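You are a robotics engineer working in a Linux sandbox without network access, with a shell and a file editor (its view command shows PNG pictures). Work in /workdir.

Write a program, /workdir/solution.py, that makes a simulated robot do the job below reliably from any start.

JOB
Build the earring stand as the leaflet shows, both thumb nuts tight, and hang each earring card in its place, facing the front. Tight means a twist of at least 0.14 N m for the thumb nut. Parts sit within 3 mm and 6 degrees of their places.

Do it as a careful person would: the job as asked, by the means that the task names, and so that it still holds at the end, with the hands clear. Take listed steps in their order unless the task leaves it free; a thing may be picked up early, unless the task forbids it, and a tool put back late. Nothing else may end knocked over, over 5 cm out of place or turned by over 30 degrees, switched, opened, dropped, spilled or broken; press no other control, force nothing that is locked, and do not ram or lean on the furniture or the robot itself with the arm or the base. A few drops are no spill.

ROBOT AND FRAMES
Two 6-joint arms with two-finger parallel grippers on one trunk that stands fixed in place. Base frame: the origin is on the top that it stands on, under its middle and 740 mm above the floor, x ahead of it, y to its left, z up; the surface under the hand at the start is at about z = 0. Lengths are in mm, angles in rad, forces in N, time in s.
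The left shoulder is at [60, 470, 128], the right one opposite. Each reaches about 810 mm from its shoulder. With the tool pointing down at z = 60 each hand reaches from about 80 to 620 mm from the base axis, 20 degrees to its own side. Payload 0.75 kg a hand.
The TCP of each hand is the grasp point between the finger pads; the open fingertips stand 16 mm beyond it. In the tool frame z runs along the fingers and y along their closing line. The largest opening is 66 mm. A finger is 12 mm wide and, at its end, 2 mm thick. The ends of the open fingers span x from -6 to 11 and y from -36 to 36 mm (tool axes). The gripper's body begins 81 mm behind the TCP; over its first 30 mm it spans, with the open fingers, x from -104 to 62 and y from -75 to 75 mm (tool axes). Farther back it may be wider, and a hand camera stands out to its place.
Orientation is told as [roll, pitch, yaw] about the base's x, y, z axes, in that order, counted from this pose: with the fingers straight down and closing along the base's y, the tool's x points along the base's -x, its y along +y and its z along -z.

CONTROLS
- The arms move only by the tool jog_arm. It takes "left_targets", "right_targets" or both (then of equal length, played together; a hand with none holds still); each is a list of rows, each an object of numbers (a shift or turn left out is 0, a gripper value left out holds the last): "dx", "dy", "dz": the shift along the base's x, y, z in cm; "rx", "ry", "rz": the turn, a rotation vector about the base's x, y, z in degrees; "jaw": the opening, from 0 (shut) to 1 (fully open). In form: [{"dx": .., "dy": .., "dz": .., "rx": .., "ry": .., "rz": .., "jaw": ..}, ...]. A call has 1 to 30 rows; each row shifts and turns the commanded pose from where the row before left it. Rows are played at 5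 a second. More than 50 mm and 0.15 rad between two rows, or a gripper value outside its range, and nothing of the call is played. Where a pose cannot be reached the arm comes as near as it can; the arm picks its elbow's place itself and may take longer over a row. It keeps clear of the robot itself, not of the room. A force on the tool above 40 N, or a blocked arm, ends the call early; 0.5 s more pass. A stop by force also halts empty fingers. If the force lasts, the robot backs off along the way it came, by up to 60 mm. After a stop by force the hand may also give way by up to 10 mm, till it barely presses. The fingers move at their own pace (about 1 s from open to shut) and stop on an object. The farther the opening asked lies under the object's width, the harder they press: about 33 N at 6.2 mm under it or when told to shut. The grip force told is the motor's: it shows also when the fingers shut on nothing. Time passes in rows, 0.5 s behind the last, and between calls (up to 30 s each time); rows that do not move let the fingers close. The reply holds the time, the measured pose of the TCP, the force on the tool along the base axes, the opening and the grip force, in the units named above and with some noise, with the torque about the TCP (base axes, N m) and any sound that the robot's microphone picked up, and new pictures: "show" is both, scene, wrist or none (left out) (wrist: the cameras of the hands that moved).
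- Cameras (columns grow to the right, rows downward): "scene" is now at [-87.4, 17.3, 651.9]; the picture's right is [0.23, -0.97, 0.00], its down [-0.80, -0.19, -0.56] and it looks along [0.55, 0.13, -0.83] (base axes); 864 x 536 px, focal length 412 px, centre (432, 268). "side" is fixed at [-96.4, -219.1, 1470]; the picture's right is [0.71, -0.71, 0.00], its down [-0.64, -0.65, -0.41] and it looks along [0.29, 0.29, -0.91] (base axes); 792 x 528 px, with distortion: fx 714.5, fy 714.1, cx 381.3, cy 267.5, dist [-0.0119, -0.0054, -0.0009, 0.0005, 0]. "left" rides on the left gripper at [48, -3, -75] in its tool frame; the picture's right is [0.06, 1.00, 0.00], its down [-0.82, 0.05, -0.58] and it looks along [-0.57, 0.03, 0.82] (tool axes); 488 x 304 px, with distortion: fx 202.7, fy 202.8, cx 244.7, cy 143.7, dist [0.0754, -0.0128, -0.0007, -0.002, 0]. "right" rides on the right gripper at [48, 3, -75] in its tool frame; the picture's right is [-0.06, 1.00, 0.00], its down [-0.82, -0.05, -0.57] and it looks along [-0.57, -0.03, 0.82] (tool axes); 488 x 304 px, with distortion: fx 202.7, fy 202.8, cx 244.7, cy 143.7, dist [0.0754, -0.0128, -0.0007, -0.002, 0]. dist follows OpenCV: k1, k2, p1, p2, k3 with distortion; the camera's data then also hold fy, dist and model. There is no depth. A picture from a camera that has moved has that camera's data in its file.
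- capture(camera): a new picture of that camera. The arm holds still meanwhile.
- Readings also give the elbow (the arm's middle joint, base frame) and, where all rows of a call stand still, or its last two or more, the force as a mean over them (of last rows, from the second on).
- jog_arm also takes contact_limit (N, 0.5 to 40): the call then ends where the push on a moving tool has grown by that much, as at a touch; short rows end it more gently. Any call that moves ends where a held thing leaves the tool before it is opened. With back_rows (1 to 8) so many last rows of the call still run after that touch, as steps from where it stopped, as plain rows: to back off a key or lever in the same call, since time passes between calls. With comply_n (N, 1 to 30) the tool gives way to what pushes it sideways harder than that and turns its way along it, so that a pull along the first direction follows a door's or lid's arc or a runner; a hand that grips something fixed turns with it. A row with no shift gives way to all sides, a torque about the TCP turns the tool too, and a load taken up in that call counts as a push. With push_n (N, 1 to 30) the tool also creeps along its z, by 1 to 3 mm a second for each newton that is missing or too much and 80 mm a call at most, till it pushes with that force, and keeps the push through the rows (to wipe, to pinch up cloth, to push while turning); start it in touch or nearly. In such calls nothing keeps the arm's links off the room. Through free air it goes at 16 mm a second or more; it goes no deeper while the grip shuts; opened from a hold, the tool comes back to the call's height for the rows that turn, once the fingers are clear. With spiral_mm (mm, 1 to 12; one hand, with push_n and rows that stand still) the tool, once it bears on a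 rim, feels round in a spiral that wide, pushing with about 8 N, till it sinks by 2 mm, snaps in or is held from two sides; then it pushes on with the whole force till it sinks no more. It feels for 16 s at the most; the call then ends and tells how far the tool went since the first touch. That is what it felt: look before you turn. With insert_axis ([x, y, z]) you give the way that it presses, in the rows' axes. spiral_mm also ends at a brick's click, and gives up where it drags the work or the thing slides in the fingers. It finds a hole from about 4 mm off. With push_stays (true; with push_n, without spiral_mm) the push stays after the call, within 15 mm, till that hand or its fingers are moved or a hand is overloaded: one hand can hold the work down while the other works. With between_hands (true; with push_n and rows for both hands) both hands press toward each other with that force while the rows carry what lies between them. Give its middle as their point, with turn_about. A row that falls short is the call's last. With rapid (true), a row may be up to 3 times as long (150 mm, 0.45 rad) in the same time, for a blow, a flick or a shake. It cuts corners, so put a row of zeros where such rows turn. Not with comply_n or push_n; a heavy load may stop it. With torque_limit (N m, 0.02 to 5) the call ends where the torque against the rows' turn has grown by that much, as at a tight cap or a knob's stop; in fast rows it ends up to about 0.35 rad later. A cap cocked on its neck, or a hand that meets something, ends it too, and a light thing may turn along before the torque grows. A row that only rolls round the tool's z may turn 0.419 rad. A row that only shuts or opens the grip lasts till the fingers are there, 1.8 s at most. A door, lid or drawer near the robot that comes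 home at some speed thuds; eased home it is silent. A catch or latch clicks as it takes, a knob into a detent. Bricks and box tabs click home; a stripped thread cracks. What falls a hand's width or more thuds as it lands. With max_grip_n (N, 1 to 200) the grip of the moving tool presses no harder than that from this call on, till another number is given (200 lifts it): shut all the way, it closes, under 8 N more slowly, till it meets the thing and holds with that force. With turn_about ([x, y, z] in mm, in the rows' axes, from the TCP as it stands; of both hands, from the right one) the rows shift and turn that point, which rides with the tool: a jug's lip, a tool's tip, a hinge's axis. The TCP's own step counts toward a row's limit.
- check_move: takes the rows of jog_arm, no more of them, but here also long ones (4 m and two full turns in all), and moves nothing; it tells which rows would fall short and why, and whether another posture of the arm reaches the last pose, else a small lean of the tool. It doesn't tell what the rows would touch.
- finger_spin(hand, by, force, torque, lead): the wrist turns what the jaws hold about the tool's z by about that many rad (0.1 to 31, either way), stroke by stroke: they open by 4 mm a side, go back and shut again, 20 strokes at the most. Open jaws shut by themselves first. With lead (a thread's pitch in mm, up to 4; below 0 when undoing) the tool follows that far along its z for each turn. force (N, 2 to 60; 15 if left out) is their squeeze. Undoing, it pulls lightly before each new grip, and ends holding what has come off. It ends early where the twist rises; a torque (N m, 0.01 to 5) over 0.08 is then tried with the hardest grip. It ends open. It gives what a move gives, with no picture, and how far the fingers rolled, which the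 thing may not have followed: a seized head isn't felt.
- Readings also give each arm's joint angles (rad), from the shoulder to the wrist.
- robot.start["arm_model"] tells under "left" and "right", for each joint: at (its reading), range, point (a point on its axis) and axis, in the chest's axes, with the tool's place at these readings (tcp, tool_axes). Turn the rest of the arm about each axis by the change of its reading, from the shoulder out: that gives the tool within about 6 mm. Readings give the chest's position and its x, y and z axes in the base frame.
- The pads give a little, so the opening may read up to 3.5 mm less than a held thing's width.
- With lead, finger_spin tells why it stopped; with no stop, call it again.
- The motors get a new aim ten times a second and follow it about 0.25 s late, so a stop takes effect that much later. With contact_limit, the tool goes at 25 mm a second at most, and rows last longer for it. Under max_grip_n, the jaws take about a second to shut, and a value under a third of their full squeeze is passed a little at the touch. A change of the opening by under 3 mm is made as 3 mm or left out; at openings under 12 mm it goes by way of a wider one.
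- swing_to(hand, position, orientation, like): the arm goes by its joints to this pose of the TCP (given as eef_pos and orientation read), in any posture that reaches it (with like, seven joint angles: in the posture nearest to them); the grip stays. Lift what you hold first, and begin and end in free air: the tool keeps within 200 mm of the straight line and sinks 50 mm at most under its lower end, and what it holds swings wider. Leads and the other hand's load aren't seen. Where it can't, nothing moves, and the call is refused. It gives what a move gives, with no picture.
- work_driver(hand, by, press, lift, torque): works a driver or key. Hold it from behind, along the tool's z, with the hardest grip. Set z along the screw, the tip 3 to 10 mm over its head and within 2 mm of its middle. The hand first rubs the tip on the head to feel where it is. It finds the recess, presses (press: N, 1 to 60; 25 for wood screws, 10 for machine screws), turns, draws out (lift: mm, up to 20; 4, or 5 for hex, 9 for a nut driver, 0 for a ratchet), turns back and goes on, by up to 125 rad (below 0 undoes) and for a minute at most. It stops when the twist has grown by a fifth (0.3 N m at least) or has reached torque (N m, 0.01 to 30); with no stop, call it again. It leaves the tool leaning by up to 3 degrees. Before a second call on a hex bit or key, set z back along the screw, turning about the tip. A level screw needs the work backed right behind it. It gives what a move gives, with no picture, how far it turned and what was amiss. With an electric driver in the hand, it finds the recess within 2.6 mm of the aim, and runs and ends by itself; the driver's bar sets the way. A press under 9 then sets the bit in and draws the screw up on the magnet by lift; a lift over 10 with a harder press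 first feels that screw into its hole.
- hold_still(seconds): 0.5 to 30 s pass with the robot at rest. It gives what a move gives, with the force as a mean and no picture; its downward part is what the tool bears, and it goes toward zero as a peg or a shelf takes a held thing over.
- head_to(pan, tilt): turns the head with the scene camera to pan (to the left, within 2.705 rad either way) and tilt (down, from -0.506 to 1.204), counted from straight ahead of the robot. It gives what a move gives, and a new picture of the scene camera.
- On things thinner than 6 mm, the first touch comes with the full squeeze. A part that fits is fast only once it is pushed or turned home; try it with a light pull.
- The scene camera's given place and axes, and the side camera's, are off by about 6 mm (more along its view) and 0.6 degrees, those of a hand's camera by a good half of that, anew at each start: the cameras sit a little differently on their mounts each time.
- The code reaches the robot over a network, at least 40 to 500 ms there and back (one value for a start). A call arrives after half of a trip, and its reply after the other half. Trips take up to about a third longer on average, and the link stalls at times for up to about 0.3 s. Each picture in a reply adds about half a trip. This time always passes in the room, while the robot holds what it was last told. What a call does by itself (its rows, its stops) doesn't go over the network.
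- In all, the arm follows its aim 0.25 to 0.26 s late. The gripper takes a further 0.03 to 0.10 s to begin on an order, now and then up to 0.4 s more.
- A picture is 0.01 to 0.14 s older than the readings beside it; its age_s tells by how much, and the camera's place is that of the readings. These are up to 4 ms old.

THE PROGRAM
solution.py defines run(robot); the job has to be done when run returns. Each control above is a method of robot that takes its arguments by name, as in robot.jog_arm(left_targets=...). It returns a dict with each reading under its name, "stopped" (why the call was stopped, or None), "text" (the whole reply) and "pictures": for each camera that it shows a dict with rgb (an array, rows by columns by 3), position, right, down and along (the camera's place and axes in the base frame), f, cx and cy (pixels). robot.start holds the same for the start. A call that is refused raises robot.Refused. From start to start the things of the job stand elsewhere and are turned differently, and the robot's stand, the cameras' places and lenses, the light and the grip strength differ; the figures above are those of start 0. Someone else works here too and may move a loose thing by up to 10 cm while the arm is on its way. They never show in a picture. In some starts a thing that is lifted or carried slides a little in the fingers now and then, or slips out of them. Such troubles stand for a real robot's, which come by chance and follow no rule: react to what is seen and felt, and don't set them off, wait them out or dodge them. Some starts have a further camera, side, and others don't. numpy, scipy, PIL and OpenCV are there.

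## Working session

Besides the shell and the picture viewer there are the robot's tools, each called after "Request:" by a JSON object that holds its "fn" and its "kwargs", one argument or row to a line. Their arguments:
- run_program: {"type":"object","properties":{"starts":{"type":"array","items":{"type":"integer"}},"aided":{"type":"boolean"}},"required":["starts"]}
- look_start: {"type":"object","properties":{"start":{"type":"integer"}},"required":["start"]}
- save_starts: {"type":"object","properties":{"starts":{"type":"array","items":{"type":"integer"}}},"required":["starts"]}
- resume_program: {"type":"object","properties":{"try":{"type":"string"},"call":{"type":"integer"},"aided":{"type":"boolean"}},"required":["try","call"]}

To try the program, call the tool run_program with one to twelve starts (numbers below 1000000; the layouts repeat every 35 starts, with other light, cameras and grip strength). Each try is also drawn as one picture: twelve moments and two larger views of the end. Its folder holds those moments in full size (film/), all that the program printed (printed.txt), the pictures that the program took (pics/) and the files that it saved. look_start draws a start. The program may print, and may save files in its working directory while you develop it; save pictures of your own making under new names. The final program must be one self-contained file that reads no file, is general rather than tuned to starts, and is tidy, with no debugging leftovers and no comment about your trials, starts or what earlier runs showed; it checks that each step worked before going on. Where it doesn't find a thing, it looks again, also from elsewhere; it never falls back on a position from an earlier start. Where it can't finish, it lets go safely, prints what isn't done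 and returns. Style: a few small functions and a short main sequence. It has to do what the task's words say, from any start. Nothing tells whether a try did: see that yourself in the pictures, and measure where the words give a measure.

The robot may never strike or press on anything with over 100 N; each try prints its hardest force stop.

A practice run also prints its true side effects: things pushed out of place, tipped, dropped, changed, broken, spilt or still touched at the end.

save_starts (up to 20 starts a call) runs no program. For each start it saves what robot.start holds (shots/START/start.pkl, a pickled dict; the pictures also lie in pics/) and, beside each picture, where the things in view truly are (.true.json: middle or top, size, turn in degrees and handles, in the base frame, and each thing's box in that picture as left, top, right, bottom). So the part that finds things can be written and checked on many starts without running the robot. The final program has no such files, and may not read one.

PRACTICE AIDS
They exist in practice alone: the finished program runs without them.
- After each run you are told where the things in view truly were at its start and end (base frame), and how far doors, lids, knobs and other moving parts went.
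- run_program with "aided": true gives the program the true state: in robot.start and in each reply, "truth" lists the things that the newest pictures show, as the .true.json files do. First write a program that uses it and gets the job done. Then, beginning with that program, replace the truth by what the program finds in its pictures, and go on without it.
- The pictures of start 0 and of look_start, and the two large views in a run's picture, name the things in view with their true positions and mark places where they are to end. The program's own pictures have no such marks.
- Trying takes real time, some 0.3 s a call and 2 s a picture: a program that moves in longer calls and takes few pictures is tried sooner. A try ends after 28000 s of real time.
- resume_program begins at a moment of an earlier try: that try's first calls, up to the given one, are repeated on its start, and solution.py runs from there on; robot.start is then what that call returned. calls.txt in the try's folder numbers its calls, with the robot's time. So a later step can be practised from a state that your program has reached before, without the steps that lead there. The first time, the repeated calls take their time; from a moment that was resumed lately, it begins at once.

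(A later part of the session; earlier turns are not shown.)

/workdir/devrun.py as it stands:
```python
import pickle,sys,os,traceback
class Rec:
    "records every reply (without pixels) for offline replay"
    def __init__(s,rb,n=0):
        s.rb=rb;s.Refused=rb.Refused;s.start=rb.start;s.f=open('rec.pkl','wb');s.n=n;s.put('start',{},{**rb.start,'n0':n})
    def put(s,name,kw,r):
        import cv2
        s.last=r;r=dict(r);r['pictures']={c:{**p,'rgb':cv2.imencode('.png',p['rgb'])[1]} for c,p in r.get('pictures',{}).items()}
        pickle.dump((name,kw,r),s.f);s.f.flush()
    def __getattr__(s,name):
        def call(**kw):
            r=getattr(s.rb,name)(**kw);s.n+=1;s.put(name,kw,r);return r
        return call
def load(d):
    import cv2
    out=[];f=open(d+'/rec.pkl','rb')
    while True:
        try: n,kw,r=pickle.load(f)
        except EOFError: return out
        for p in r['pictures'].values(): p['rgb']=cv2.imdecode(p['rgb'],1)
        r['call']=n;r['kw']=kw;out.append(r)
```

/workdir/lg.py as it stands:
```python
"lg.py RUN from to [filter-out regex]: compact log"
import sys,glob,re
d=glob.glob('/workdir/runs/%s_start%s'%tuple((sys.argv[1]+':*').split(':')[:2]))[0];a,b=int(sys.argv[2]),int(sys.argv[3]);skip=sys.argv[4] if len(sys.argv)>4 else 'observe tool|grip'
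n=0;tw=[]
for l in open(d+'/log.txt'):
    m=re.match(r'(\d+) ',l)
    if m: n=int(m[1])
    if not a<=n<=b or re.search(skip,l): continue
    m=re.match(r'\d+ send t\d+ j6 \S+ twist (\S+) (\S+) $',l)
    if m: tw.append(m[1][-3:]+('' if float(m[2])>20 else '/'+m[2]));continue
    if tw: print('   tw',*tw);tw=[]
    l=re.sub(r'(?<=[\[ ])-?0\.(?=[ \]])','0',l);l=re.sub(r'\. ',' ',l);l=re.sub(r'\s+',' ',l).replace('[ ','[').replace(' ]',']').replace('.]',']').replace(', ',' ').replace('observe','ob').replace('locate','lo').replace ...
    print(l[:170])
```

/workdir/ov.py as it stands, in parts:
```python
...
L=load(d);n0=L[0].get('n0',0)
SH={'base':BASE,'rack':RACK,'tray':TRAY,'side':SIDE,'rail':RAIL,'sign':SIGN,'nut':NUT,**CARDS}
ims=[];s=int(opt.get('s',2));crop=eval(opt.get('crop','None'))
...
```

```bash
cd /workdir && grep -n "STEP 9" runs/048_start90/log.txt; awk '/STEP 9/{f=1} f' runs/048_start90/log.txt | grep -v " rows " | cut -c1-170 | head -120
```

```text
532:480 STEP 9 fit_card
480 STEP 9 fit_card
482   observe tray 0.74 [ 1.4 -1.2 -0. ] [-0.2 -0.1  0.3]
482   card black tray True [-1.6 -2.2  0.1  2.8 -0.   0. ]
486 grip (0, 200) 7.0 32.7
489 send t1068 j6 -40 twist 0.03 0.0 stopped in row 11 (left hand): the held thing left the tool; the commanded  heard: thud
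489 Trouble: a move was cut short: stopped in row 11 (left hand): the held thing left the tool; the commanded pose is now the measured one
491 grip (65.9,) 65.9 0.0
497   observe tool 0.94 [ 0. -0.  0.] [-0. -0.  0.]
497   observe stand 0.76 [ 0.  -1.  -0.1] [-0.  -0.   0.1]
497   observe rack 0.80 [ 0.   0.5 -0. ] [ 0.   0.  -0.2]
497   observe tray 0.00 [-0. -0.  0.] [ 0.  0. -0.]
499   observe tool 0.90 [ 0.  0. -0.] [0. 0. 0.]
499   observe stand 0.83 [-0.7 -0.6 -0.4] [-0.1 -0.1 -0.1]
499   observe rack 0.89 [-0.1  0.1  0. ] [ 0.   0.  -0.1]
499   observe tray 0.00 [-0. -0.  0.] [ 0.  0. -0.]
501   observe tool 0.77 [ 0. -0.  0.] [-0.  0.  0.]
501   observe stand 0.83 [ 1.3 -0.7 -0.5] [-0.1  0.1  0.1]
501   observe rack 0.00 [ 0.  0. -0.] [ 0.  0. -0.]
501   observe tray 0.89 [-0.8 -0.4 -0. ] [0. 0. 0.]
503   observe stand 0.76 [-0.7 -1.2 -0.3] [-0.3  0.1 -0. ]
503   observe rack 0.79 [0. 0. 0.] [ 0. -0.  0.]
503   observe tray 0.88 [-0.8  0.1 -0.1] [0.  0.  0.2]
505   observe stand 0.80 [ 0.4 -1.2 -0.1] [-0.2 -0.   0. ]
505   observe rack 0.00 [-0. -0. -0.] [-0.  0. -0.]
505   observe tray 0.93 [ 0.  0. -0.] [0. 0. 0.]
507   observe stand 0.77 [ 1.  -0.2 -0. ] [-0.1 -0.2 -0. ]
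507   observe rack 0.64 [0.  0.1 0. ] [0.  0.  0.1]
507   observe tray 0.82 [-0.1 -0.   0. ] [-0. -0.  0.]
509   observe stand 0.76 [0.6 0.4 0.1] [ 0.1 -0.2  0. ]
509   observe rack 0.86 [-0.3 -0.2  0. ] [ 0.   0.  -0.1]
509   observe tray 0.78 [0.2 0.2 0.3] [-0.1 -0.  -0. ]
511   observe stand 0.79 [ 0.1 -0.3 -0. ] [-0.  -0.1 -0. ]
511   observe rack 0.78 [-0.2  0.1  0.2] [-0.  -0.1 -0. ]
511   observe tray 0.47 [-0.5  5.4  0. ] [-0.  -0.  -0.1]
513   observe stand 0.79 [-0.7 -0.5  0.3] [-0.  0.  0.]
513   observe rack 0.73 [-0.1  0.   0. ] [-0. -0. -0.]
513   observe tray 0.73 [-0.  -5.2 -0. ] [ 0.   0.  -0.3]
513 FAR [0.12, 1.52, 1.53, 1.53, 1.52, 1.52, 1.21, 1.2, 1.15, 1.1, 1.1]
516   observe stand 0.00 [-0. -0. -0.] [0. 0. 0.]
516   observe rack 0.00 [-0. -0. -0.] [ 0. -0.  0.]
516   observe tray 0.00 [-0.  0. -0.] [-0. -0.  0.]
518   observe stand 0.00 [-0. -0.  0.] [0. 0. 0.]
518   observe rack 0.00 [-0. -0.  0.] [ 0. -0. -0.]
518   observe tray 0.81 [ 1.  -2.   1.5] [-0.4 -0.3  0.3]
520   observe stand 0.00 [0. 0. 0.] [-0. -0.  0.]
520   observe rack 0.00 [-0. -0. -0.] [-0.  0.  0.]
520   observe tray 0.82 [ 2.2 -2.3  0.6] [-0.4 -0.3  0.2]
522   observe stand 0.79 [ 1.4 -0.6  0.1] [-0.1 -0.2 -0.1]
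522   observe rack 0.00 [ 0.  0. -0.] [-0. -0. -0.]
522   observe tray 0.82 [ 0.7 -0.1  0.4] [-0.1 -0.1  0.2]
524   observe stand 0.83 [ 0.1 -0.3  0.6] [-0.1 -0.  -0. ]
524   observe rack 0.80 [ 0.1 -0.1  0.3] [-0. -0.  0.]
524   observe tray 0.95 [ 0.7 -0.4  0.3] [-0.  -0.   0.1]
524 NEAR black 5 [1.57, 1.18, 1.23, 1.12, 1.58, 1.57, 1.24, 1.14, 1.14, 1.18] [ 78. 150.   5.] tilt 86 TRUE (array([-1.,  2.,  0.]), 85)
526 grip (24,) 24.4 0.0
530   observe vise 0.54 [-14.6  -9.5   9.2] [-0.9 -2.7  2.9]
532   observe vise 0.38 [ 0. -0.  0.] [-0. -0.  0.]
532 Trouble: the vise is not where it was
534 grip (24.4,) 24.4 0.0
538 grip (40,) 40.3 0.1
544   observe tool 0.93 [0. 0. 0.] [ 0. -0. -0.]
544   observe stand 0.80 [-0.2  0.1 -0.4] [ 0.1  0.  -0. ]
544   observe rack 0.79 [-0.  -0.1 -0. ] [-0. -0.  0.]
544   observe tray 0.00 [-0. -0. -0.] [-0.  0.  0.]
546   observe tool 0.91 [-0. -0. -0.] [-0.  0. -0.]
546   observe stand 0.83 [-0.9  0.3 -0.2] [-0.  0.  0.]
546   observe rack 0.88 [-0.  0.  0.] [ 0. -0. -0.]
546   observe tray 0.00 [-0. -0.  0.] [-0. -0.  0.]
548   observe tool 0.80 [-0.  0. -0.] [-0. -0. -0.]
548   observe stand 0.84 [ 0.9 -0.3 -0.4] [-0.1  0.1 -0. ]
548   observe rack 0.00 [-0.  0. -0.] [ 0. -0. -0.]
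548   observe tray 0.88 [0.1 0.  0.1] [-0.1 -0.  -0. ]
551   observe stand 0.84 [-0.  -0.4  0.3] [-0.1 -0.   0. ]
551   observe rack 0.93 [ 0.   0.  -0.1] [0. 0. 0.]
551   observe tray 0.70 [-0.2 -0.2  0.4] [-0.  -0.  -0.1]
553   observe stand 0.00 [-0. -0. -0.] [-0.  0.  0.]
553   observe rack 0.00 [ 0. -0. -0.] [-0. -0. -0.]
553   observe tray 0.83 [ 0.7 -0.9 -0. ] [-0.2 -0.1  0.1]
555   observe stand 0.73 [ 1.  -1.   0.6] [-0.3 -0.3  0.1]
555   observe rack 0.00 [ 0. -0.  0.] [-0. -0.  0.]
555   observe tray 0.79 [0.1 0.1 0. ] [-0. -0.  0.]
557   observe stand 0.73 [ 1.4 -0.3  0.1] [-0.1 -0.3 -0.1]
557   observe rack 0.78 [-0.1 -0.   0. ] [-0. -0. -0.]
557   observe tray 0.83 [0.2 0.1 0.1] [-0. -0.  0.]
559   observe stand 0.75 [0.3 0.3 0.2] [-0.  -0.1 -0. ]
559   observe rack 0.82 [-0.1 -0.2  0.4] [-0.1 -0.   0. ]
559   observe tray 0.82 [0.4 0.  0.8] [-0.1 -0.1  0.1]
561   observe stand 0.78 [ 0.1 -0.4  0.6] [-0.1 -0.1 -0. ]
561   observe rack 0.81 [-0.  -0.   0.4] [-0. -0.  0.]
561   observe tray 0.81 [ 0.1  0.4 -0. ] [ 0. -0.  0.]
561 FAR [1.63, 1.64, 1.63, 1.64, 1.63, 1.63, 1.44, 1.45, 1.45, 1.46, 1.45]
564   observe stand 0.00 [-0. -0. -0.] [-0. -0.  0.]
564   observe rack 0.00 [-0.  0. -0.] [-0.  0.  0.]
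564   observe tray 0.00 [-0. -0.  0.] [-0. -0. -0.]
566   observe stand 0.00 [-0. -0.  0.] [-0. -0. -0.]
566   observe rack 0.00 [-0. -0.  0.] [-0. -0. -0.]
566   observe tray 0.80 [-0.4 -1.7  1. ] [-0.4  0.   0. ]
568   observe stand 0.00 [ 0. -0. -0.] [ 0.  0. -0.]
568   observe rack 0.00 [-0. -0.  0.] [ 0. -0. -0.]
568   observe tray 0.83 [ 1.4 -1.5  0.5] [-0.3 -0.2  0.1]
570   observe stand 0.77 [ 1.2 -0.5  0.3] [-0.1 -0.2 -0.2]
570   observe rack 0.00 [ 0. -0. -0.] [-0. -0.  0.]
570   observe tray 0.84 [0.3 0.1 0.1] [-0.  -0.1  0.1]
572   observe stand 0.85 [-0.2 -0.3  0.6] [-0.1  0.1 -0. ]
572   observe rack 0.79 [0.1 0.  0.1] [-0.  -0.1  0. ]
572   observe tray 0.94 [ 0.5 -0.1  0.3] [-0. -0.  0.]
572 NEAR black 5 [1.57, 1.14, 1.2, 1.1, 1.57, 1.57, 1.56, 1.54, 1.57, 1.28, 1.29, 1.31, 1.31, 1.28] [ 78. 150.   5.] tilt 86 TRUE (array([-1.,  2.,  0.]), 85)
574 grip (24,) 24.4 0.0
578   observe vise 0.57 [-3.7 -8.3 14.4] [-0.1 -1.1 -0.7]
580   observe vise 0.29 [-0.  0.  0.] [-0. -0. -0.]
580 Trouble: the vise is not where it was
582 grip (24.4,) 24.4 0.1
585 grip (40,) 40.3 0.2
591   observe tool 0.94 [0. 0. 0.] [ 0.  0. -0.]
591   observe stand 0.80 [-0.2 -0.  -0.3] [-0.  0.  0.]
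591   observe rack 0.78 [ 0. -0. -0.] [-0. -0. -0.]
591   observe tray 0.00 [-0. -0. -0.] [-0. -0. -0.]
593   observe tool 0.92 [ 0.  0. -0.] [ 0. -0.  0.]
593   observe stand 0.83 [-1.3 -0.1 -0.3] [-0.1  0.   0. ]
593   observe rack 0.88 [-0.   0.1  0. ] [ 0. -0. -0.]
```

```bash
cd /workdir && grep "observe vise" runs/04[5-8]_*/log.txt runs/03[7-9]*/log.txt | sed 's/runs.//;s/.log.txt//' | cut -c1-110 | head -70; python3 lg.py 048:90 525 533
```

```text
045_start12:632   observe vise 0.00 [ 0. -0. -0.] [ 0.  0. -0.]
045_start12:687   observe vise 0.00 [ 0. -0. -0.] [ 0.  0. -0.]
045_start4:601   observe vise 0.98 [ 1.6 12.4 -3.6] [-1.1  0.5  0.4]
045_start4:603   observe vise 0.82 [-1.6  3.2  0.4] [ 0.5 -0.  -0.4]
045_start4:605   observe vise 0.98 [-1.3 -0.8  0.1] [-0.  -0.   0.1]
045_start7:735   observe vise 0.94 [3.9 3.9 1.5] [-0.5  0.3 -2.3]
045_start7:737   observe vise 0.78 [-1.2  1.3  0.7] [ 0.8  0.3 -0.7]
045_start7:739   observe vise 0.96 [-1.  -1.1  0.1] [-0.1  0.  -0.2]
045_start7:914   observe vise 0.92 [6.8 1.9 0.1] [-0.6 -0.3 -2.7]
045_start7:916   observe vise 0.78 [-3.4  3.4  1.1] [-0.1 -0.2 -0.1]
045_start7:918   observe vise 0.88 [-1.  -0.4 -0.8] [-0.2 -0.1 -0.4]
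045_start7:994   observe vise 0.90 [12.7 -4.2  0.3] [-0.9 -0.4 -3.6]
045_start7:996   observe vise 0.72 [-6.9 12.6  0.5] [-0.9 -0.  -0.2]
045_start7:998   observe vise 0.90 [-1.9 -1.3  0.3] [ 0.  -0.3 -0.2]
045_start7:1077   observe vise 0.94 [3.8 3.2 0.6] [-0.2 -0.1 -2. ]
045_start7:1079   observe vise 0.73 [-0.8  0.8  1.5] [-0.2 -0.2 -0.1]
045_start7:1081   observe vise 0.95 [-0.4 -0.2 -0.8] [-0.3 -0.1 -0.6]
048_start90:530   observe vise 0.54 [-14.6  -9.5   9.2] [-0.9 -2.7  2.9]
048_start90:532   observe vise 0.38 [ 0. -0.  0.] [-0. -0.  0.]
048_start90:578   observe vise 0.57 [-3.7 -8.3 14.4] [-0.1 -1.1 -0.7]
048_start90:580   observe vise 0.29 [-0.  0.  0.] [-0. -0. -0.]
048_start90:625   observe vise 0.55 [-13.2  -6.5  10. ] [ 0.5 -1.4  1.4]
048_start90:627   observe vise 0.30 [ 0.  0. -0.] [ 0. -0. -0.]
048_start90:672   observe vise 0.55 [-11.6  -6.2  12.5] [ 1.2 -0.6  0.8]
048_start90:674   observe vise 0.31 [ 0. -0.  0.] [ 0. -0.  0.]
048_start90:719   observe vise 0.56 [ -1.9 -11.7  14. ] [ 0.2 -0.4  0.1]
048_start90:721   observe vise 0.35 [0. 0. 0.] [-0. -0.  0.]
037_start16:44   observe vise 0.86 [ 4.2 20.4 -2. ] [-1.4  0.4 -2.2]
037_start16:46   observe vise 0.23 [0. 0. 0.] [-0. -0. -0.]
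037_start16:46   observe vise 0.69 [-5.2 10.1 -3.3] [-1.6 -0.6  0. ]
037_start18:76   observe vise 0.92 [ 2.1 -0.7  6. ] [-1.3  2.8  2.4]
037_start18:78   observe vise 0.88 [-0.3  0.1  0.9] [ 0.5  0.1 -0.6]
037_start19:88   observe vise 0.89 [-5.9  7.2 -5.2] [ 0.5 -2.3 -2.7]
037_start19:90   observe vise 0.88 [-5.3  9.1  1.3] [-0.3 -0.5 -1. ]
037_start21:76   observe vise 0.92 [-1.4 -3.4 -4.8] [ 0.8 -0.5 -1.5]
037_start21:78   observe vise 0.91 [-2.9  2.2  0. ] [-0.2 -0.2 -0.8]
038_start16:123   observe vise 0.88 [ 4.3 20.3 -6.6] [-2.  -1.2 -2.3]
038_start16:125   observe vise 0.88 [-6.8 10.7 -0.5] [ 0.2  0.3 -1.3]
038_start16:127   observe vise 0.93 [-1.6 -1.1  1.5] [ 0.1 -0.2  0.2]
038_start16:279   observe vise 0.92 [ 2.  24.3 -4.2] [-2.1 -0.5 -2.6]
038_start16:281   observe vise 0.66 [-4.1  6.2 -0.7] [ 0.1  0.  -0.8]
038_start16:283   observe vise 0.92 [-1.3 -0.7  0.3] [ 0.  -0.1  0.3]
038_start22:176   observe vise 0.92 [  6.6 -17.7   5.1] [-0.7  0.9 -2. ]
038_start22:178   observe vise 0.80 [ 2.5 -1.8  1. ] [-0.1 -0.   1.3]
038_start22:180   observe vise 0.91 [-1.7  0.2  0.3] [ 0.1 -0.  -0.7]
038_start22:257   observe vise 0.75 [-5.5 -7.3  7.8] [1.1 2.2 1.1]
038_start22:259   observe vise 0.73 [ 12.3 -12.   -1.4] [ 0.3 -0.4 -0.3]
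038_start22:261   observe vise 0.80 [-0.9 -2.8  0.6] [-0.7 -0.3 -0.4]
038_start23:106   observe vise 0.88 [ -7.4 -16.   -2.8] [1.2 0.6 3.2]
038_start23:108   observe vise 0.87 [1.5 1.1 1.5] [-0.2 -0.3  0. ]
038_start23:110   observe vise 0.89 [-2.7 -2.   0. ] [0.1 0.1 0.1]
039_start38:836   observe vise 0.93 [-5.  -7.1 -6.3] [0.1 0.4 2.2]
039_start38:838   observe vise 0.89 [-1.1  2.   0.3] [-0.2 -0.2 -0.3]
039_start38:840   observe vise 0.92 [-2.  -2.7  0.7] [ 0.4 -0.1 -0.1]
039_start38:884   observe vise 0.91 [-4.9 -8.2 -6. ] [0.9 0.5 1.9]
039_start38:886   observe vise 0.88 [-2.2  3.   0.5] [-0.5 -0.5 -0.1]
039_start38:888   observe vise 0.94 [-1.2 -1.5  0.5] [0.1 0.2 0.2]
039_start38:931   observe vise 0.91 [-6.5 -5.9 -7.4] [0.3 0.2 2. ]
039_start38:933   observe vise 0.86 [-1.7  1.2  0.7] [-0.5 -0.7 -0.2]
039_start38:935   observe vise 0.94 [-0.7 -1.5  0.7] [0.2 0.2 0. ]
039_start38:979   observe vise 0.92 [-5.3 -6.4 -6.4] [0.2 0.3 1.8]
039_start38:981   observe vise 0.90 [-1.2  2.2  0.3] [-0.   0.  -0.2]
039_start38:983   observe vise 0.94 [-1.3 -1.7 -0.6] [ 0.2 -0.  -0. ]
039_start38:1070   observe vise 0.96 [-5.4 -4.  -6.9] [ 1.1 -0.6  0.9]
039_start38:1072   observe vise 0.83 [0.8 0.1 0.7] [ 0.9  0.6 -0.2]
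039_start38:1074   observe vise 0.98 [-1.4 -0.9  0.1] [ 0.1 -0.   0. ]
525 t1182 r15 [301 294 300] err [0.4 -0.4 0.6] [0.2 0.1 0.1] F [-1.8 1.2 -2.3] w 65.9 
529 t1192 r11 [157 63 316] err [-1.3 0.9 1.2] [-0.3 0.4 0] F [0.3 0.8 -0.6] w 65.9 
530 ob vise 0.54 [-14.6 -9.5 9.2] [-0.9 -2.7 2.9] 
531 t1197 r22 [263 49 312] err [1 -0.3 -1.4] [0.1 -0.2 0.2] F [0.6 -0.6 1.4] w 65.9 
532 ob vise 0.38 [0 0 0] [0 0 0] 
532 Trouble: the vise is not where it was 
533 t1200 r4 [275 58 331] err [0.4 -0.2 -1.3] [0 -0.4 0.2] F [-2.3 3.4 -2.6] w 65.9 
```

```bash
cd /workdir && sed -i "s/SH={'base':BASE,/SH={'vise':fingers(24.4,RUBBER),'base':BASE,/" ov.py && python3 ov.py 048:90 530 532 578 580 s=2 g=1.5
```

```text
(no output)
```

View /workdir/v/a.png

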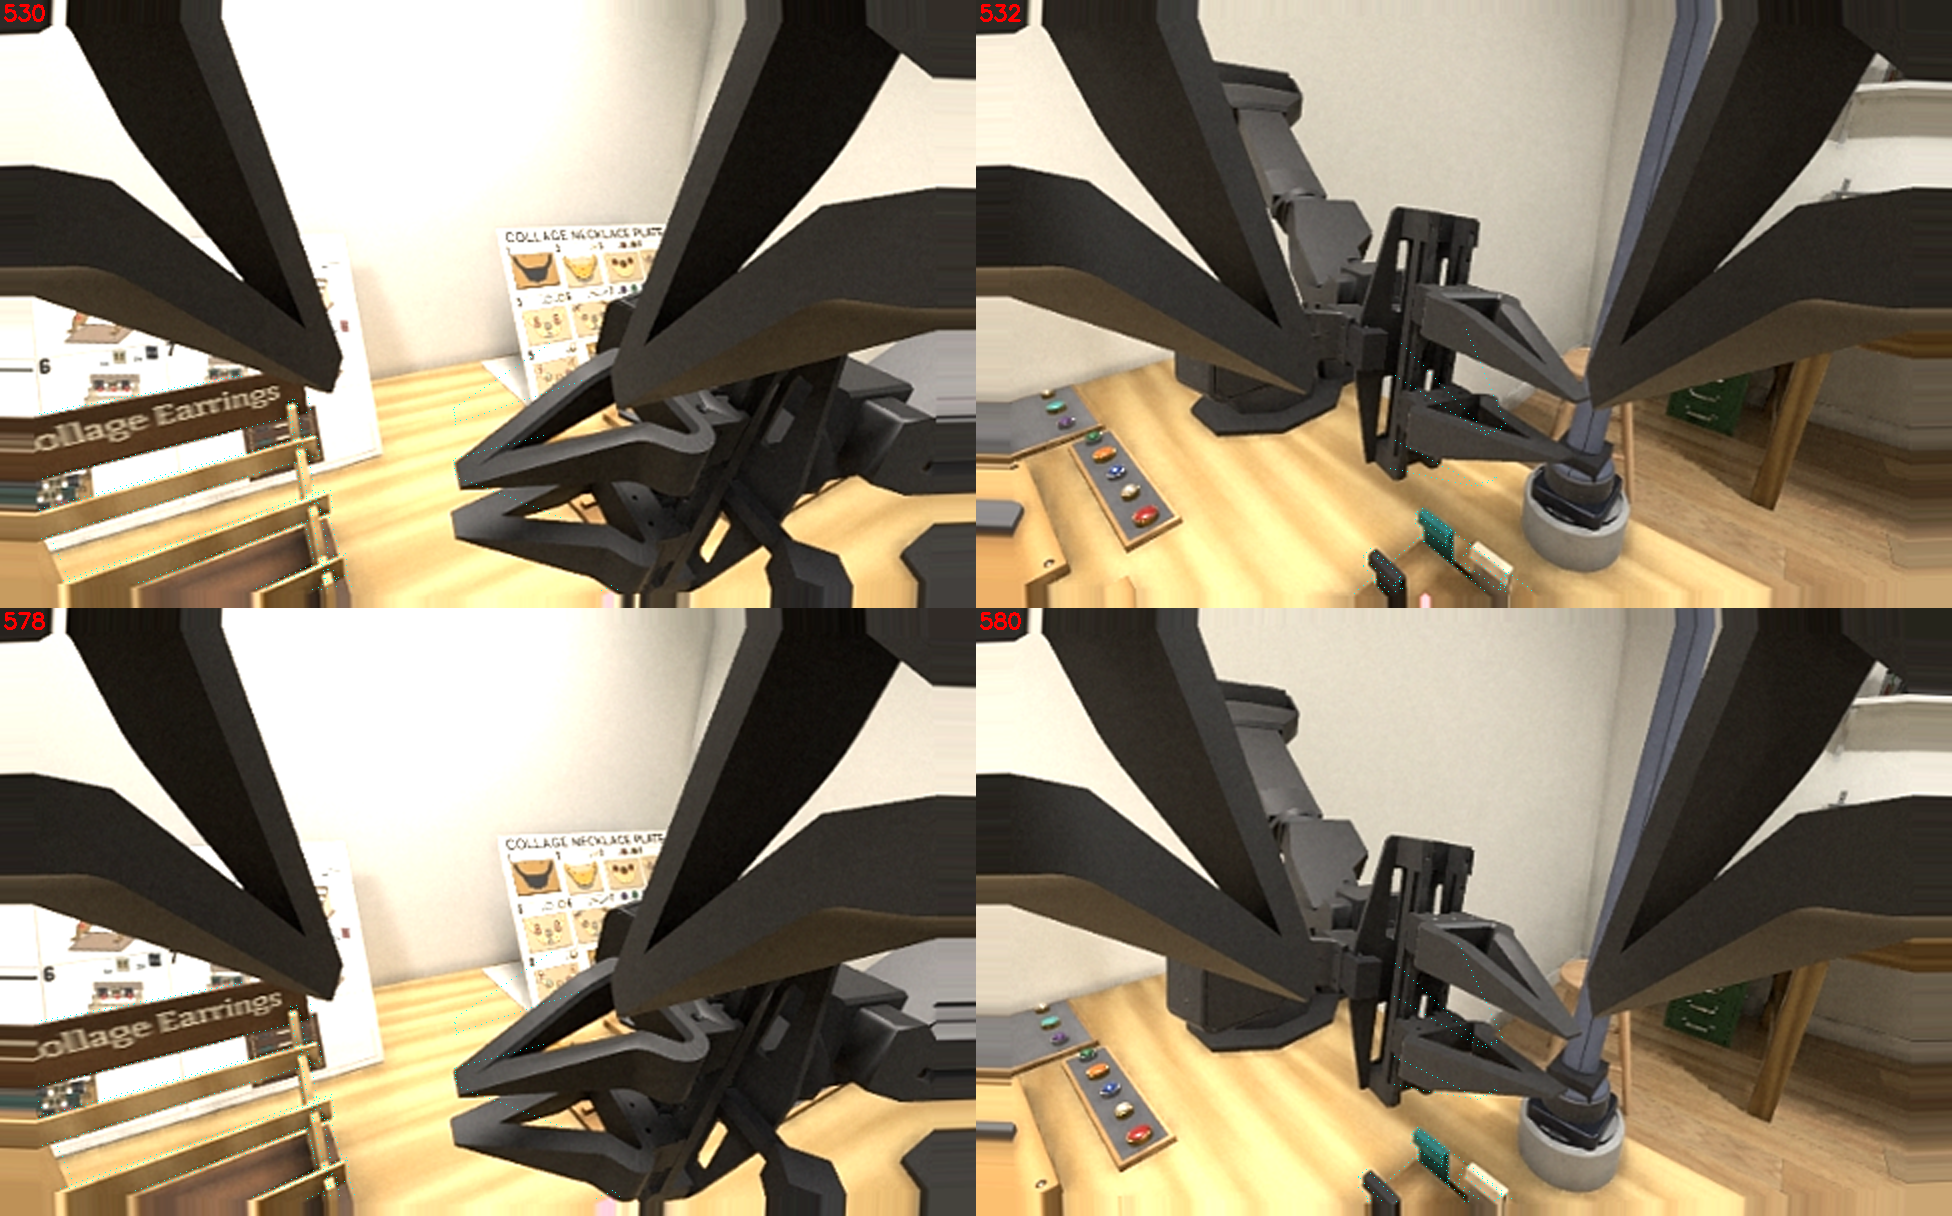

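```bash
cd /workdir && cat src/e_world.py src/c_view.py src/g_survey.py
```

```text
# ---------------------------------------------------------------- where things are

class World:
    """A Kalman filter over the errors of the arm's readings, the hand camera's mount and the places of
    the frames that hold the parts. Every fit in a hand picture refines all of them."""

    OFFSET, FLEX, SHIFT, MOUNT, PLAY = slice(0, 6), slice(6, 8), slice(8, 11), slice(11, 17), slice(17, 26)
    FLAT = ("stand", "rack", "tray")  # these lie on the table; the right hand and a stray part may be turned any way
    FRAMES = {name: slice(26 + 6 * k, 32 + 6 * k) for k, name in enumerate(FLAT + ("vise", "stray"))}
    PLAY_SIZE = np.r_[np.radians([0.1, 0.1, 0.15, 0.4, 0.3, 0.2]), 0.5, 0.5, 0.7]

    def __init__(self, arm):
        self.arm, self.x, self.seen_at, self.origins = arm, np.zeros(56), arm.q, {}
        self.cov = np.diag(np.r_[np.radians([1.5, 1.5, 2, 2, 3, 3, 0.5, 0.5]), [2] * 3, [3] * 3,
                                 np.radians([0.5] * 3), self.PLAY_SIZE, [0] * 30] ** 2)

    def put(self, name, m, mm, deg):
        s = self.FRAMES[name]
        self.origins[name] = raised(upright(m), -m[2, 3]) if name in self.FLAT else m
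        self.x[s], self.cov[s], self.cov[:, s] = 0, 0, 0
        self.loosen(name, mm, deg)

    def loosen(self, name, mm, deg):
        s = self.FRAMES[name]
        self.cov[s, s] += spread((mm, mm, 0), (0, 0, deg)) if name in self.FLAT else spread(mm, deg)

    def error(self, q, x):
        flex = np.r_[0, x[self.FLEX] * (np.sin(q[1]), np.sin(q[1] + q[2]) - 1), 0, 0, 0]
        return x[self.OFFSET] + x[self.PLAY][:6] + flex

    def shift(self, x):
        return pose(x[self.SHIFT] + x[self.PLAY][6:])

    def tool_at(self, q, x=None):
        x = self.x if x is None else x
        return self.shift(x) @ self.arm.chain(q + self.error(q, x))[0]

    def joints(self, tool):
        """What the joints read when the tool truly is at this pose."""
        q = self.arm.posture(inv(self.shift(self.x)) @ tool)
        q -= self.error(q - self.error(q, self.x), self.x)
        if q[2] < 0.36 or (q[:5] < self.arm.range[:5, 0]).any() or (q[:5] > self.arm.range[:5, 1] - 0.02).any():
            raise Trouble("a pose is out of the arm's reach")
        return np.r_[q[:5], wrap(q[5])]

    def where(self, name="tool", x=None):
        x = self.x if x is None else x
        if name == "table":
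            return np.eye(4)
        if name in self.FRAMES:
            return self.origins[name] @ from_vec(x[self.FRAMES[name]])
        tool = self.tool_at(self.arm.q, x)
        return tool if name == "tool" else tool @ from_vec(x[self.MOUNT]) @ CAMERA

    def seen(self, name, x=None):
        return inv(self.where("camera", x)) @ self.where(name, x)

    def forget_play(self):
        keep = np.ones(len(self.x))
        keep[self.PLAY] = 0.97 * np.exp(-abs(self.arm.q - self.seen_at).max() / 0.4)
        self.x, self.cov, self.seen_at = self.x * keep, self.cov * np.outer(keep, keep), self.arm.q
        self.cov[self.PLAY, self.PLAY] += np.diag((1 - keep[self.PLAY] ** 2) * self.PLAY_SIZE ** 2)

    def doubt(self, name):
        guess = self.seen(name)
        h = np.array([to_vec(inv(guess) @ self.seen(name, self.x + d)) for d in np.eye(len(self.x)) * 1e-5]).T * 1e5
        return guess, h, h @ self.cov @ h.T + spread(0.1, 0.04)

    def observe(self, view, name, shape, others, least):
        guess, h, cov = self.doubt(name)
        fit = Fit(view, shape, guess, cov, others)
        if fit.share >= least:
            gain = self.cov @ h.T @ inv(cov)
            self.x = self.x + gain @ to_vec(inv(guess) @ fit.pose)
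            self.cov = self.cov - gain @ (cov - fit.cov) @ gain.T
        return fit.share


# ---------------------------------------------------------------- pictures

class View:
    """A picture without lens distortion, in which shapes can be drawn and fitted."""

    def __init__(self, picture):
        self.focal = np.array([picture["f"], picture.get("fy", picture["f"])])
        self.centre = np.array([picture["cx"], picture["cy"]])
        k = np.diag([*self.focal, 1.])
        k[:2, 2] = self.centre
        self.size = np.array(picture["rgb"].shape[1::-1])
        maps = cv2.initUndistortRectifyMap(k, np.array(picture.get("dist", np.zeros(5)), float), None, k,
                                           tuple(self.size), cv2.CV_32FC1)
        self.rgb = cv2.remap(picture["rgb"], *maps, cv2.INTER_CUBIC, borderMode=cv2.BORDER_REPLICATE)
        self.valid = ((maps[0] > 2) & (maps[0] < self.size[0] - 3) & (maps[1] > 2) & (maps[1] < self.size[1] - 3))
        self.light = self.rgb.astype(np.float32) + 18
        u, _, v = np.linalg.svd(np.c_[picture["right"], picture["down"], picture["along"]])
        self.pose = np.eye(4)
        self.pose[:3, :3], self.pose[:3, 3] = u @ v, picture["position"]

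    def pixels(self, points):
        return points[..., :2] / np.maximum(points[..., 2:], 1e-3) * self.focal + self.centre

    def rays(self, uv):
        xy = (np.asarray(uv, float) - self.centre) / self.focal
        return np.concatenate([xy, np.ones_like(xy[..., :1])], -1)

    def sample(self, image, uv):
        uv = uv.astype(np.float32)
        return cv2.remap(image, uv[..., 0], uv[..., 1], cv2.INTER_LINEAR, borderMode=cv2.BORDER_REPLICATE)

    def lookup(self, image, uv):
        u, v = np.moveaxis(np.clip(np.rint(uv), 0, self.size - 1).astype(int), -1, 0)
        return image[v, u]

    def draw(self, bodies):
        """For (shape, pose in the camera frame) pairs: the face seen in each pixel, and for each
        face its body, its plane (dotted with a ray it gives 1 / depth) and its expected log colour."""
        w, h = self.size
        face, near = np.zeros((h, w), int), np.zeros((h, w), np.float32)
        body, planes, colours = [-1], [np.zeros(3)], [TABLE]
        xs, ys = (np.arange(w) - self.centre[0]) / self.focal[0], (np.arange(h) - self.centre[1]) / self.focal[1]
        for k, (shape, m) in enumerate(bodies):
            for corners, normal, colour in shape.faces:
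                n = m[:3, :3] @ normal
                corners = place(m, corners)
                offset = n @ corners[0]
                if offset > -1e-3 or corners[:, 2].max() < NEAR:
                    continue
                uv = self.pixels(clip_near(corners))
                (x0, y0), (x1, y1) = np.clip([uv.min(0), uv.max(0) + 2], 0, self.size).astype(int)
                if x1 <= x0 or y1 <= y0:
                    continue
                inside = np.zeros((y1 - y0, x1 - x0), np.uint8)
                cv2.fillPoly(inside, [np.rint((uv - (x0, y0)) * 16).astype(np.int32)], 1, shift=4)
                plane = n / offset
                here = plane[0] * xs[x0:x1] + plane[1] * ys[y0:y1, None] + plane[2]
                here = np.minimum(here, 1 / max(corners[:, 2].min(), NEAR))
                front = (inside > 0) & (here > near[y0:y1, x0:x1])
                near[y0:y1, x0:x1][front], face[y0:y1, x0:x1][front] = here[front], len(body)
                body.append(k)
                planes.append(plane)
                colours.append(np.array(colour) * (0.62 + 0.38 * (self.pose[2, :3] @ n)))
        return face, np.array(body), np.array(planes), np.log(np.array(colours) + 18)

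    def edge_points(self, shape, m, drawing, step=5.):
        """Points on the shape's visible edges, with their direction in the picture and expected contrast."""
        face, body, planes, colours = drawing
        e = np.array(shape.edges)
        eye = inv(m)[:3, 3] - e[:, 0]
        front = np.einsum("eij,ej->ei", e[:, 2:], eye) > 0
        crease = (e[:, 2] * e[:, 3]).sum(1) < 0.87
        e = e[front.any(1) & (crease | ~front.all(1))]
        count = np.ceil(norm(e[:, 1] - e[:, 0], axis=1) / 0.5).astype(int)
        which = np.repeat(np.arange(len(e)), count)
        share = np.concatenate([(np.arange(n) + 0.5) / n for n in count])[:, None]
        along = e[which, 1] - e[which, 0]
        points = e[which, 0] + share * along
        q = place(m, points)
        uv = self.pixels(q)
        run = self.pixels(place(m, points + along / count[which, None])) - uv
        seen = (q[:, 2] > NEAR) & self.lookup(self.valid, uv)
        length = np.cumsum(norm(run, axis=1) * seen) // step
        keep = np.flatnonzero(seen & (np.diff(length, prepend=0) > 0))
        points, q, uv, tangent = points[keep], q[keep], uv[keep], unit(run[keep])
        normal = tangent[:, ::-1] * (-1, 1)
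        sides = [self.lookup(face, uv + s * 1.6 * normal) for s in (-1, 1)]
        hidden = (planes[self.lookup(face, uv)] * q).sum(1) > 1.02
        hidden &= np.any([(planes[s] * q).sum(1) > 1.02 for s in sides], 0)
        alike = (norm(planes[sides[0]] - planes[sides[1]], axis=1) < 1e-6) & (
            colours[sides[0]] == colours[sides[1]]).all(1)
        masked = cv2.dilate((colours[:, 0] < np.log(MASK[0] + 18.5))[face].astype(np.uint8), np.ones((7, 7)))
        ok = ~hidden & ~alike & (self.lookup(masked, uv) == 0)
        return points[ok], normal[ok], (colours[sides[1]] - colours[sides[0]])[ok]

    def edge_strength(self, uv, normal, contrast, reach):
        """Across each point, in half pixels: how strongly the picture steps as expected (0 to 1)."""
        across = np.arange(-2 * reach - 1, 2 * reach + 2)[None, :, None] / 2 * normal[:, None]
        tangent = normal[:, None, ::-1] * (1, -1)
        strip = np.mean([self.sample(self.light, uv[:, None] + across + t * tangent) for t in range(-2, 3)], 0)
        step, rise = np.log(strip[:, 2:] / strip[:, :-2]), norm(strip[:, 2:] - strip[:, :-2], axis=2)
        size = norm(step, axis=2)
        agree = np.einsum("nkc,nc->nk", step, unit(contrast)) / np.maximum(size, 1e-6)
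        trust = np.where(agree > -0.2, 1, 1 - np.clip(norm(contrast, axis=1, keepdims=True) / 0.5 - 0.3, 0, 0.8))
        left, mid, right = rise[:, :-2], rise[:, 1:-1], rise[:, 2:]
        peak = np.pad((mid >= left) & (mid > right), ((0, 0), (1, 1)))
        fine = np.pad(0.5 * (left - right) / np.minimum(left - 2 * mid + right, -1e-6), ((0, 0), (1, 1)))
        strength = peak * trust * (trust * size) ** 2 / ((trust * size) ** 2 + 0.07 ** 2)
        return strength, (np.arange(size.shape[1]) + np.clip(fine, -1, 1)) / 2 - reach

    def slopes(self, m, points, normal):
        """Pixels that each point moves across its edge for a small motion of its body."""
        q = place(m, points)
        g = normal * self.focal / q[:, 2:]
        g = np.c_[g, -(g * q[:, :2]).sum(1) / q[:, 2]] @ m[:3, :3]
        return np.c_[g, np.cross(points, g)]


def clip_near(corners):
    if corners[:, 2].min() >= NEAR:
        return corners
    out = []
    for a, b in zip(corners, np.roll(corners, -1, 0)):
        if a[2] >= NEAR:
            out.append(a)
        if (a[2] >= NEAR) != (b[2] >= NEAR):
            out.append(a + (b - a) * (NEAR - a[2]) / (b[2] - a[2]))
    return np.array(out)


def best_motion(strength, where, slopes, cov, offset, search):
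    """The small motion that brings most points onto edges; with search, sought over the whole of cov."""
    reach = (strength.shape[1] - 1) / 4
    rows, weight = np.arange(len(slopes)), inv(cov)

    def polish(x, widths):
        for width in widths:
            fit = strength * np.exp(-0.5 * ((where - (slopes @ x)[:, None]) / width) ** 2)
            k = fit.argmax(1)
            w = fit[rows, k] / (fit[rows, k] + 0.2) * 0.6 / width ** 2
            information = slopes.T @ (slopes * w[:, None])
            x = np.linalg.solve(information + weight, slopes.T @ (w * where[rows, k]) - weight @ offset)
        return fit[rows, k].sum() - (x + offset) @ weight @ (x + offset), x, information, fit[rows, k]

    starts = [np.zeros(6)]
    if search:
        rng, root, grid = np.random.default_rng(0), np.linalg.cholesky(cov), np.arange(strength.shape[1]) / 2
        tries = rng.normal(size=(3000, 6)) * 1.2
        for width, scatter in ((3., 0.4), (1.8, 0.15), (1.2, 0.)):
            kernel = np.exp(-0.5 * ((grid[:, None] - grid) / width) ** 2)
            soft = np.pad(np.tanh(strength @ kernel), ((0, 0), (1, 1))).astype(np.float32)
            soft[:, 1:-1] -= 0.5 * soft[:, 1:-1].mean(1, keepdims=True)
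            k = np.clip(np.rint(((tries @ root.T - offset) @ slopes.T + reach) * 2) + 1, 0, soft.shape[1] - 1)
            best = tries[np.argsort((tries ** 2).sum(1) - soft[rows, k.astype(int)].sum(1))[:30]]
            tries = np.repeat(best, 60, 0) + rng.normal(size=(1800, 6)) * scatter
        starts += list(best[::2] @ root.T - offset)
    return max((polish(x, (2, 1.5, 1, 1, 0.8, 0.8)) for x in starts), key=lambda result: result[0])[1:]


class Fit:
    """Moves a shape from its guessed pose in the camera frame onto the edges in a view.
    cov is the doubt of the guess, in the shape's frame; others are bodies that may hide it."""

    def __init__(self, view, shape, guess, cov, others=(), search=True):
        self.pose, self.cov, self.information = guess, cov, np.zeros((6, 6))
        self.count, self.share = 0, 0.
        for wide in (search, False, False):
            if wide or self.count == 0 or norm(slopes @ x) > 0.7 * np.sqrt(self.count):
                drawing = view.draw([(shape, self.pose), *others])
                points, normal, contrast = view.edge_points(shape, self.pose, drawing)
            self.count = len(points)
            if self.count < 8:
                self.share = 0.
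                return
            slopes = view.slopes(self.pose, points, normal)
            doubt = np.sqrt(((slopes @ cov) * slopes).sum(1))
            reach = int(np.clip(3 * np.percentile(doubt, 90), 5, 45)) if wide else 5
            strength, where = view.edge_strength(view.pixels(place(self.pose, points)), normal, contrast, reach)
            x, self.information, match = best_motion(strength, where, slopes, cov,
                                                     to_vec(inv(guess) @ self.pose), wide)
            self.pose = self.pose @ from_vec(x)
        self.points, self.match, self.share = points, match, match.sum() / max(self.count, 16)
        self.cov = inv(self.information + inv(cov))


# ---------------------------------------------------------------- finding things

TRAY_ROWS = [("black", "cream", "teal"), ("cream", "pink", "black"), ("black", "teal", "pink")]
ASIDE, PARKED = (200, 640, 270), (330, -450, 240)  # where the left and the right hand are out of the way
MIDAIR = (300, 300, 300)  # where the left hand waits while the right one moves


def tray_slot(column, row):
    return pose((56 * (column - 1), 56 * (row - 1), 6), (-4, 0, 0)) @ pose((0, 3.15, 48.4))


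def list_parts(cell):
    cell.add("base", BASE, "stand")
    cell.add("rack", RACK, "rack")
    cell.add("tray", TRAY, "tray")
    for x in (0, -40):
        cell.add("side", SIDE, "rack", pose((x, -2, 16)))
    for x in (114, 88, 62):
        cell.add("rail", RAIL, "rack", pose((x, -8, 22), (0, 0, 90)))
    cell.add("sign", SIGN, "rack", pose((36, -8, 22), (0, 0, 90)))
    for row, colours in enumerate(TRAY_ROWS):
        for column, colour in enumerate(colours):
            cell.add(colour, CARDS[colour], "tray", tray_slot(column, row))


def clear_view(arm, position):
    """Takes a hand up and out of the head camera's way."""
    arm.follow(arm.paced([arm.q - (0, 0.15, 0, 0, -0.15, 0), arm.posture(pose(position) @ DOWN)], 38), jaw=66)


def head_view(cell, pan):
    reply = cell.robot.head_to(pan=pan, tilt=0.98)
    cell.arm.read(reply)
    return View(reply["pictures"]["scene"])


def shape_of(cell, frame):
    return sum((part.shape.at(part.at) for part in cell.parts if part.frame == frame), Shape())


def seen_from(cell, view, but=None):
    return [(part.shape, inv(view.pose) @ cell.where(part)) for part in cell.parts
            if part.frame != but and part.frame in ("table", *cell.world.origins)]


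def looking_at(point, distance, azimuth, elevation, aside=15):
    """The tool's pose from which the hand camera sees a point, so many degrees aside from the fingers' direction."""
    ray = pose(rpy=(0, elevation, azimuth))[:3, 0]
    tool = pose(rpy=(0, elevation + aside - 90, azimuth)) @ DOWN
    return pose(point - ray * distance - tool[:3, :3] @ CAMERA[:3, 3]) @ tool


def spot(cell, frame, centre):
    """Finds the stand, the rack or the tray with the head camera, turning the head and seeking wider if need be."""
    for pan, reach in ((0.35, 190), (0.1, 260), (0.6, 260)):
        view = head_view(cell, pan)
        m = find(view, shape_of(cell, frame), pose(centre), reach, range(0, 360, 20), seen_from(cell, view, frame))
        if m is not None:
            return cell.world.put(frame, m, 8, 1.5)
    raise Trouble(f"the {frame} is not to be seen")


def overlook(cell):
    """Looks over the stand from three sides, which also shows the errors of the arm's readings."""
    empty = not cell.held()
    for azimuth, jaw in ((0, 66), (50, 35), (-70, 66)):
        view = looking_at(cell.world.where("stand")[:3, 3], 250, azimuth, 72)
        cell.travel(*cell.cleared([view], 66), jaw=jaw if empty else None)
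        cell.look(*["tool"] * empty, *World.FLAT)


def look_round(cell):
    """Takes the hand out of the way and looks whether the stand, the rack or the tray has been moved."""
    cell.travel(pose((260, 480, 320) if cell.held() else ASIDE) @ DOWN)
    view = head_view(cell, 0.35)
    for frame in World.FLAT:
        known = cell.world.where(frame)
        m = find(view, shape_of(cell, frame), known, 130, range(-40, 41, 20), seen_from(cell, view, frame))
        if m is not None and norm(to_vec(inv(known) @ m) / (22, 22, 99, 1, 1, 0.1)) > 1:
            cell.world.put(frame, m, 8, 1.5)
            cell.travel(*cell.cleared([looking_at(m[:3, 3], 250, np.degrees(cell.arm.bearing(m[:3, 3])), 65)]))
            cell.look(frame)
    overlook(cell)


def survey(cell):
    list_parts(cell)
    clear_view(cell.right, PARKED)
    clear_view(cell.arm, ASIDE)
    for frame, centre in (("stand", (320, 200, 0)), ("rack", (350, 470, 0)), ("tray", (400, 0, 0))):
        spot(cell, frame, centre)
    view = head_view(cell, 0.35)
    others = seen_from(cell, view)
    maps = edge_maps(view, others)
    for m in candidates(view, maps, NUT_FAR, pose((270, 60, 0)), 180, [0])[:2]:
        cell.add("nut", NUT, "table", m)
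    m = candidates(view, maps, LEAFLET, pose((500, 200, 0), (0, 0, -90)), 130, [0])[0]
    fit = Fit(view, LEAFLET, inv(view.pose) @ m, spread((10, 15, 2), (5, 0.3, 3)), others)
    cell.add("leaflet", LEAFLET, "table", view.pose @ fit.pose)
    cell.world.put("vise", VISE, 0, 0)
    cell.add("vise", WRIST, "vise")
    note_vise(cell)
    overlook(cell)
```

```bash
cd /workdir && awk '/STEP 9/{f=1} /STEP 10/{f=0} f' runs/048_start92/log.txt | grep -E "card|Trouble|STEP|NEAR|grip" | cut -c1-130 | head -90
```

```text
432 STEP 9 fit_card
434   card black tray True [-1.5 -3.   0.2  3.8  0.   0.1]
439 grip (0, 200) 7.0 32.3
443   card black tool True [ 5.3  0.1  0.   0.6 -1.  -0.1]
446 grip (13,) 12.9 0.0
448   card black stand True [-5.  -1.3  0.5  6.6 -0.1 -0. ]
450   card black stand True [ 0.2 -0.2  0.1  0.7 -0.   0.1]
453 grip (0, 200) 7.0 32.7
457   card black tool True [ 4.2  0.5  0.1  0.8 -0.2 -0.2]
461 grip (13,) 12.9 0.0
463   card black stand True [-3.2 -1.3  0.1  8.5 -0.  -0.4]
465   card black stand True [ 0.1  0.3 -0.1 -2.  -0.   0. ]
470 grip (0, 200) 7.0 32.8
474   card black tool True [ 3.1  0.3  0.8  0.1 -1.3  0.3]
478 grip (13,) 13.3 0.1
480   card black stand True [-1.8  0.8  0.   0.3 -0.1  0.2]
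482   card black stand True [ 0.2  0.1 -0.   0.1  0.  -0.1]
485 grip (0, 200) 7.0 33.1
489   card black tool True [ 4.7  0.5 -0.7  0.3  0.4  0.1]
492 grip (13,) 12.9 0.0
494   card black stand True [-3.7  0.6 -0.1  1.4 -0.2 -0. ]
496   card black stand True [ 0.2  0.1 -0.   0.1 -0.  -0.1]
501 grip (0, 200) 7.0 32.9
505   card black tool True [ 3.8  0.4  0.  -0.1 -0.9 -0.1]
508 grip (13,) 12.9 0.1
510   card black stand True [-4.6 -1.3  0.3  6.9 -0.1 -0.3]
510 Trouble: the black card does not hang in its place
512 grip (65.9,) 65.9 0.1
524   card black stand True [ 0.1  0.1  0.  -1.  -0.   0.1]
529 grip (0, 200) 7.0 33.2
533   card black tool True [ 3.3  0.5 -0.1 -0.2 -0.5  0. ]
536 grip (13,) 12.9 0.0
538   card black stand True [-5.1 -0.5  0.3  3.8 -0.1 -0.1]
540   card black stand True [-0.1 -0.   0.1 -0.2 -0.  -0.2]
545 grip (0, 200) 7.0 32.8
549   card black tool True [ 3.7  0.1 -0.1  0.7  0.5  0.2]
552 grip (13,) 12.9 0.1
554   card black stand True [-4.2  0.9  0.  -0.  -0.2 -0. ]
556   card black stand True [ 0.1  0.3 -0.  -0.  -0.  -0.1]
562 grip (0, 200) 7.0 32.7
566   card black tool True [ 4.4  0.5 -0.5 -0.1 -0.6  0.2]
569 grip (13,) 12.9 0.1
571   card black stand True [-5.1 -0.3 -0.2  3.7 -0.1 -0.2]
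573   card black stand True [-0.1  0.1  0.1 -0.7 -0.  -0. ]
576 grip (0, 200) 7.0 33.5
580   card black tool True [ 4.7  0.1 -0.7  0.5  0.3 -0.4]
584 grip (13,) 12.9 0.1
586   card black stand True [-6.2 -0.3  0.7  2.4 -0.1  0. ]
588   card black stand True [ 0.2  0.3 -0.1  0.2 -0.  -0. ]
593 grip (0, 200) 7.0 33.0
597   card black tool True [ 3.9  0.5 -0.1 -0.  -1.1 -0.3]
601 grip (13,) 12.9 0.0
603   card black stand True [-4.3 -0.2 -0.2  3.1 -0.  -0.1]
603 Trouble: the black card does not hang in its place
605 grip (65.9,) 65.9 0.1
638 NEAR black 5 [1.33, 0.89, 0.98, 1.04, 1.32, 1.11, 1.0, 0.97, 0.63, 0.85, 0.14, 0.58, 0.75, 0.86] [429. 241. 117.] tilt 4 TRUE 
641   card black stray True [-0.2 -0.1  0.1  0.1  0.  -0.1]
649 grip (0, 200) 7.0 32.9
653   card black tool True [ 2.3  0.3  0.4 -0.4 -2.3  0.4]
658 grip (13,) 12.9 0.0
660   card black stand True [-0.5  0.6  0.2  0.6 -0.2  0. ]
```

```bash
cd /workdir && python3 ov.py 048:92 443 457 566 653 s=5 g=1.6 "crop=(150,90,340,250)"
```

```text
(no output)
```

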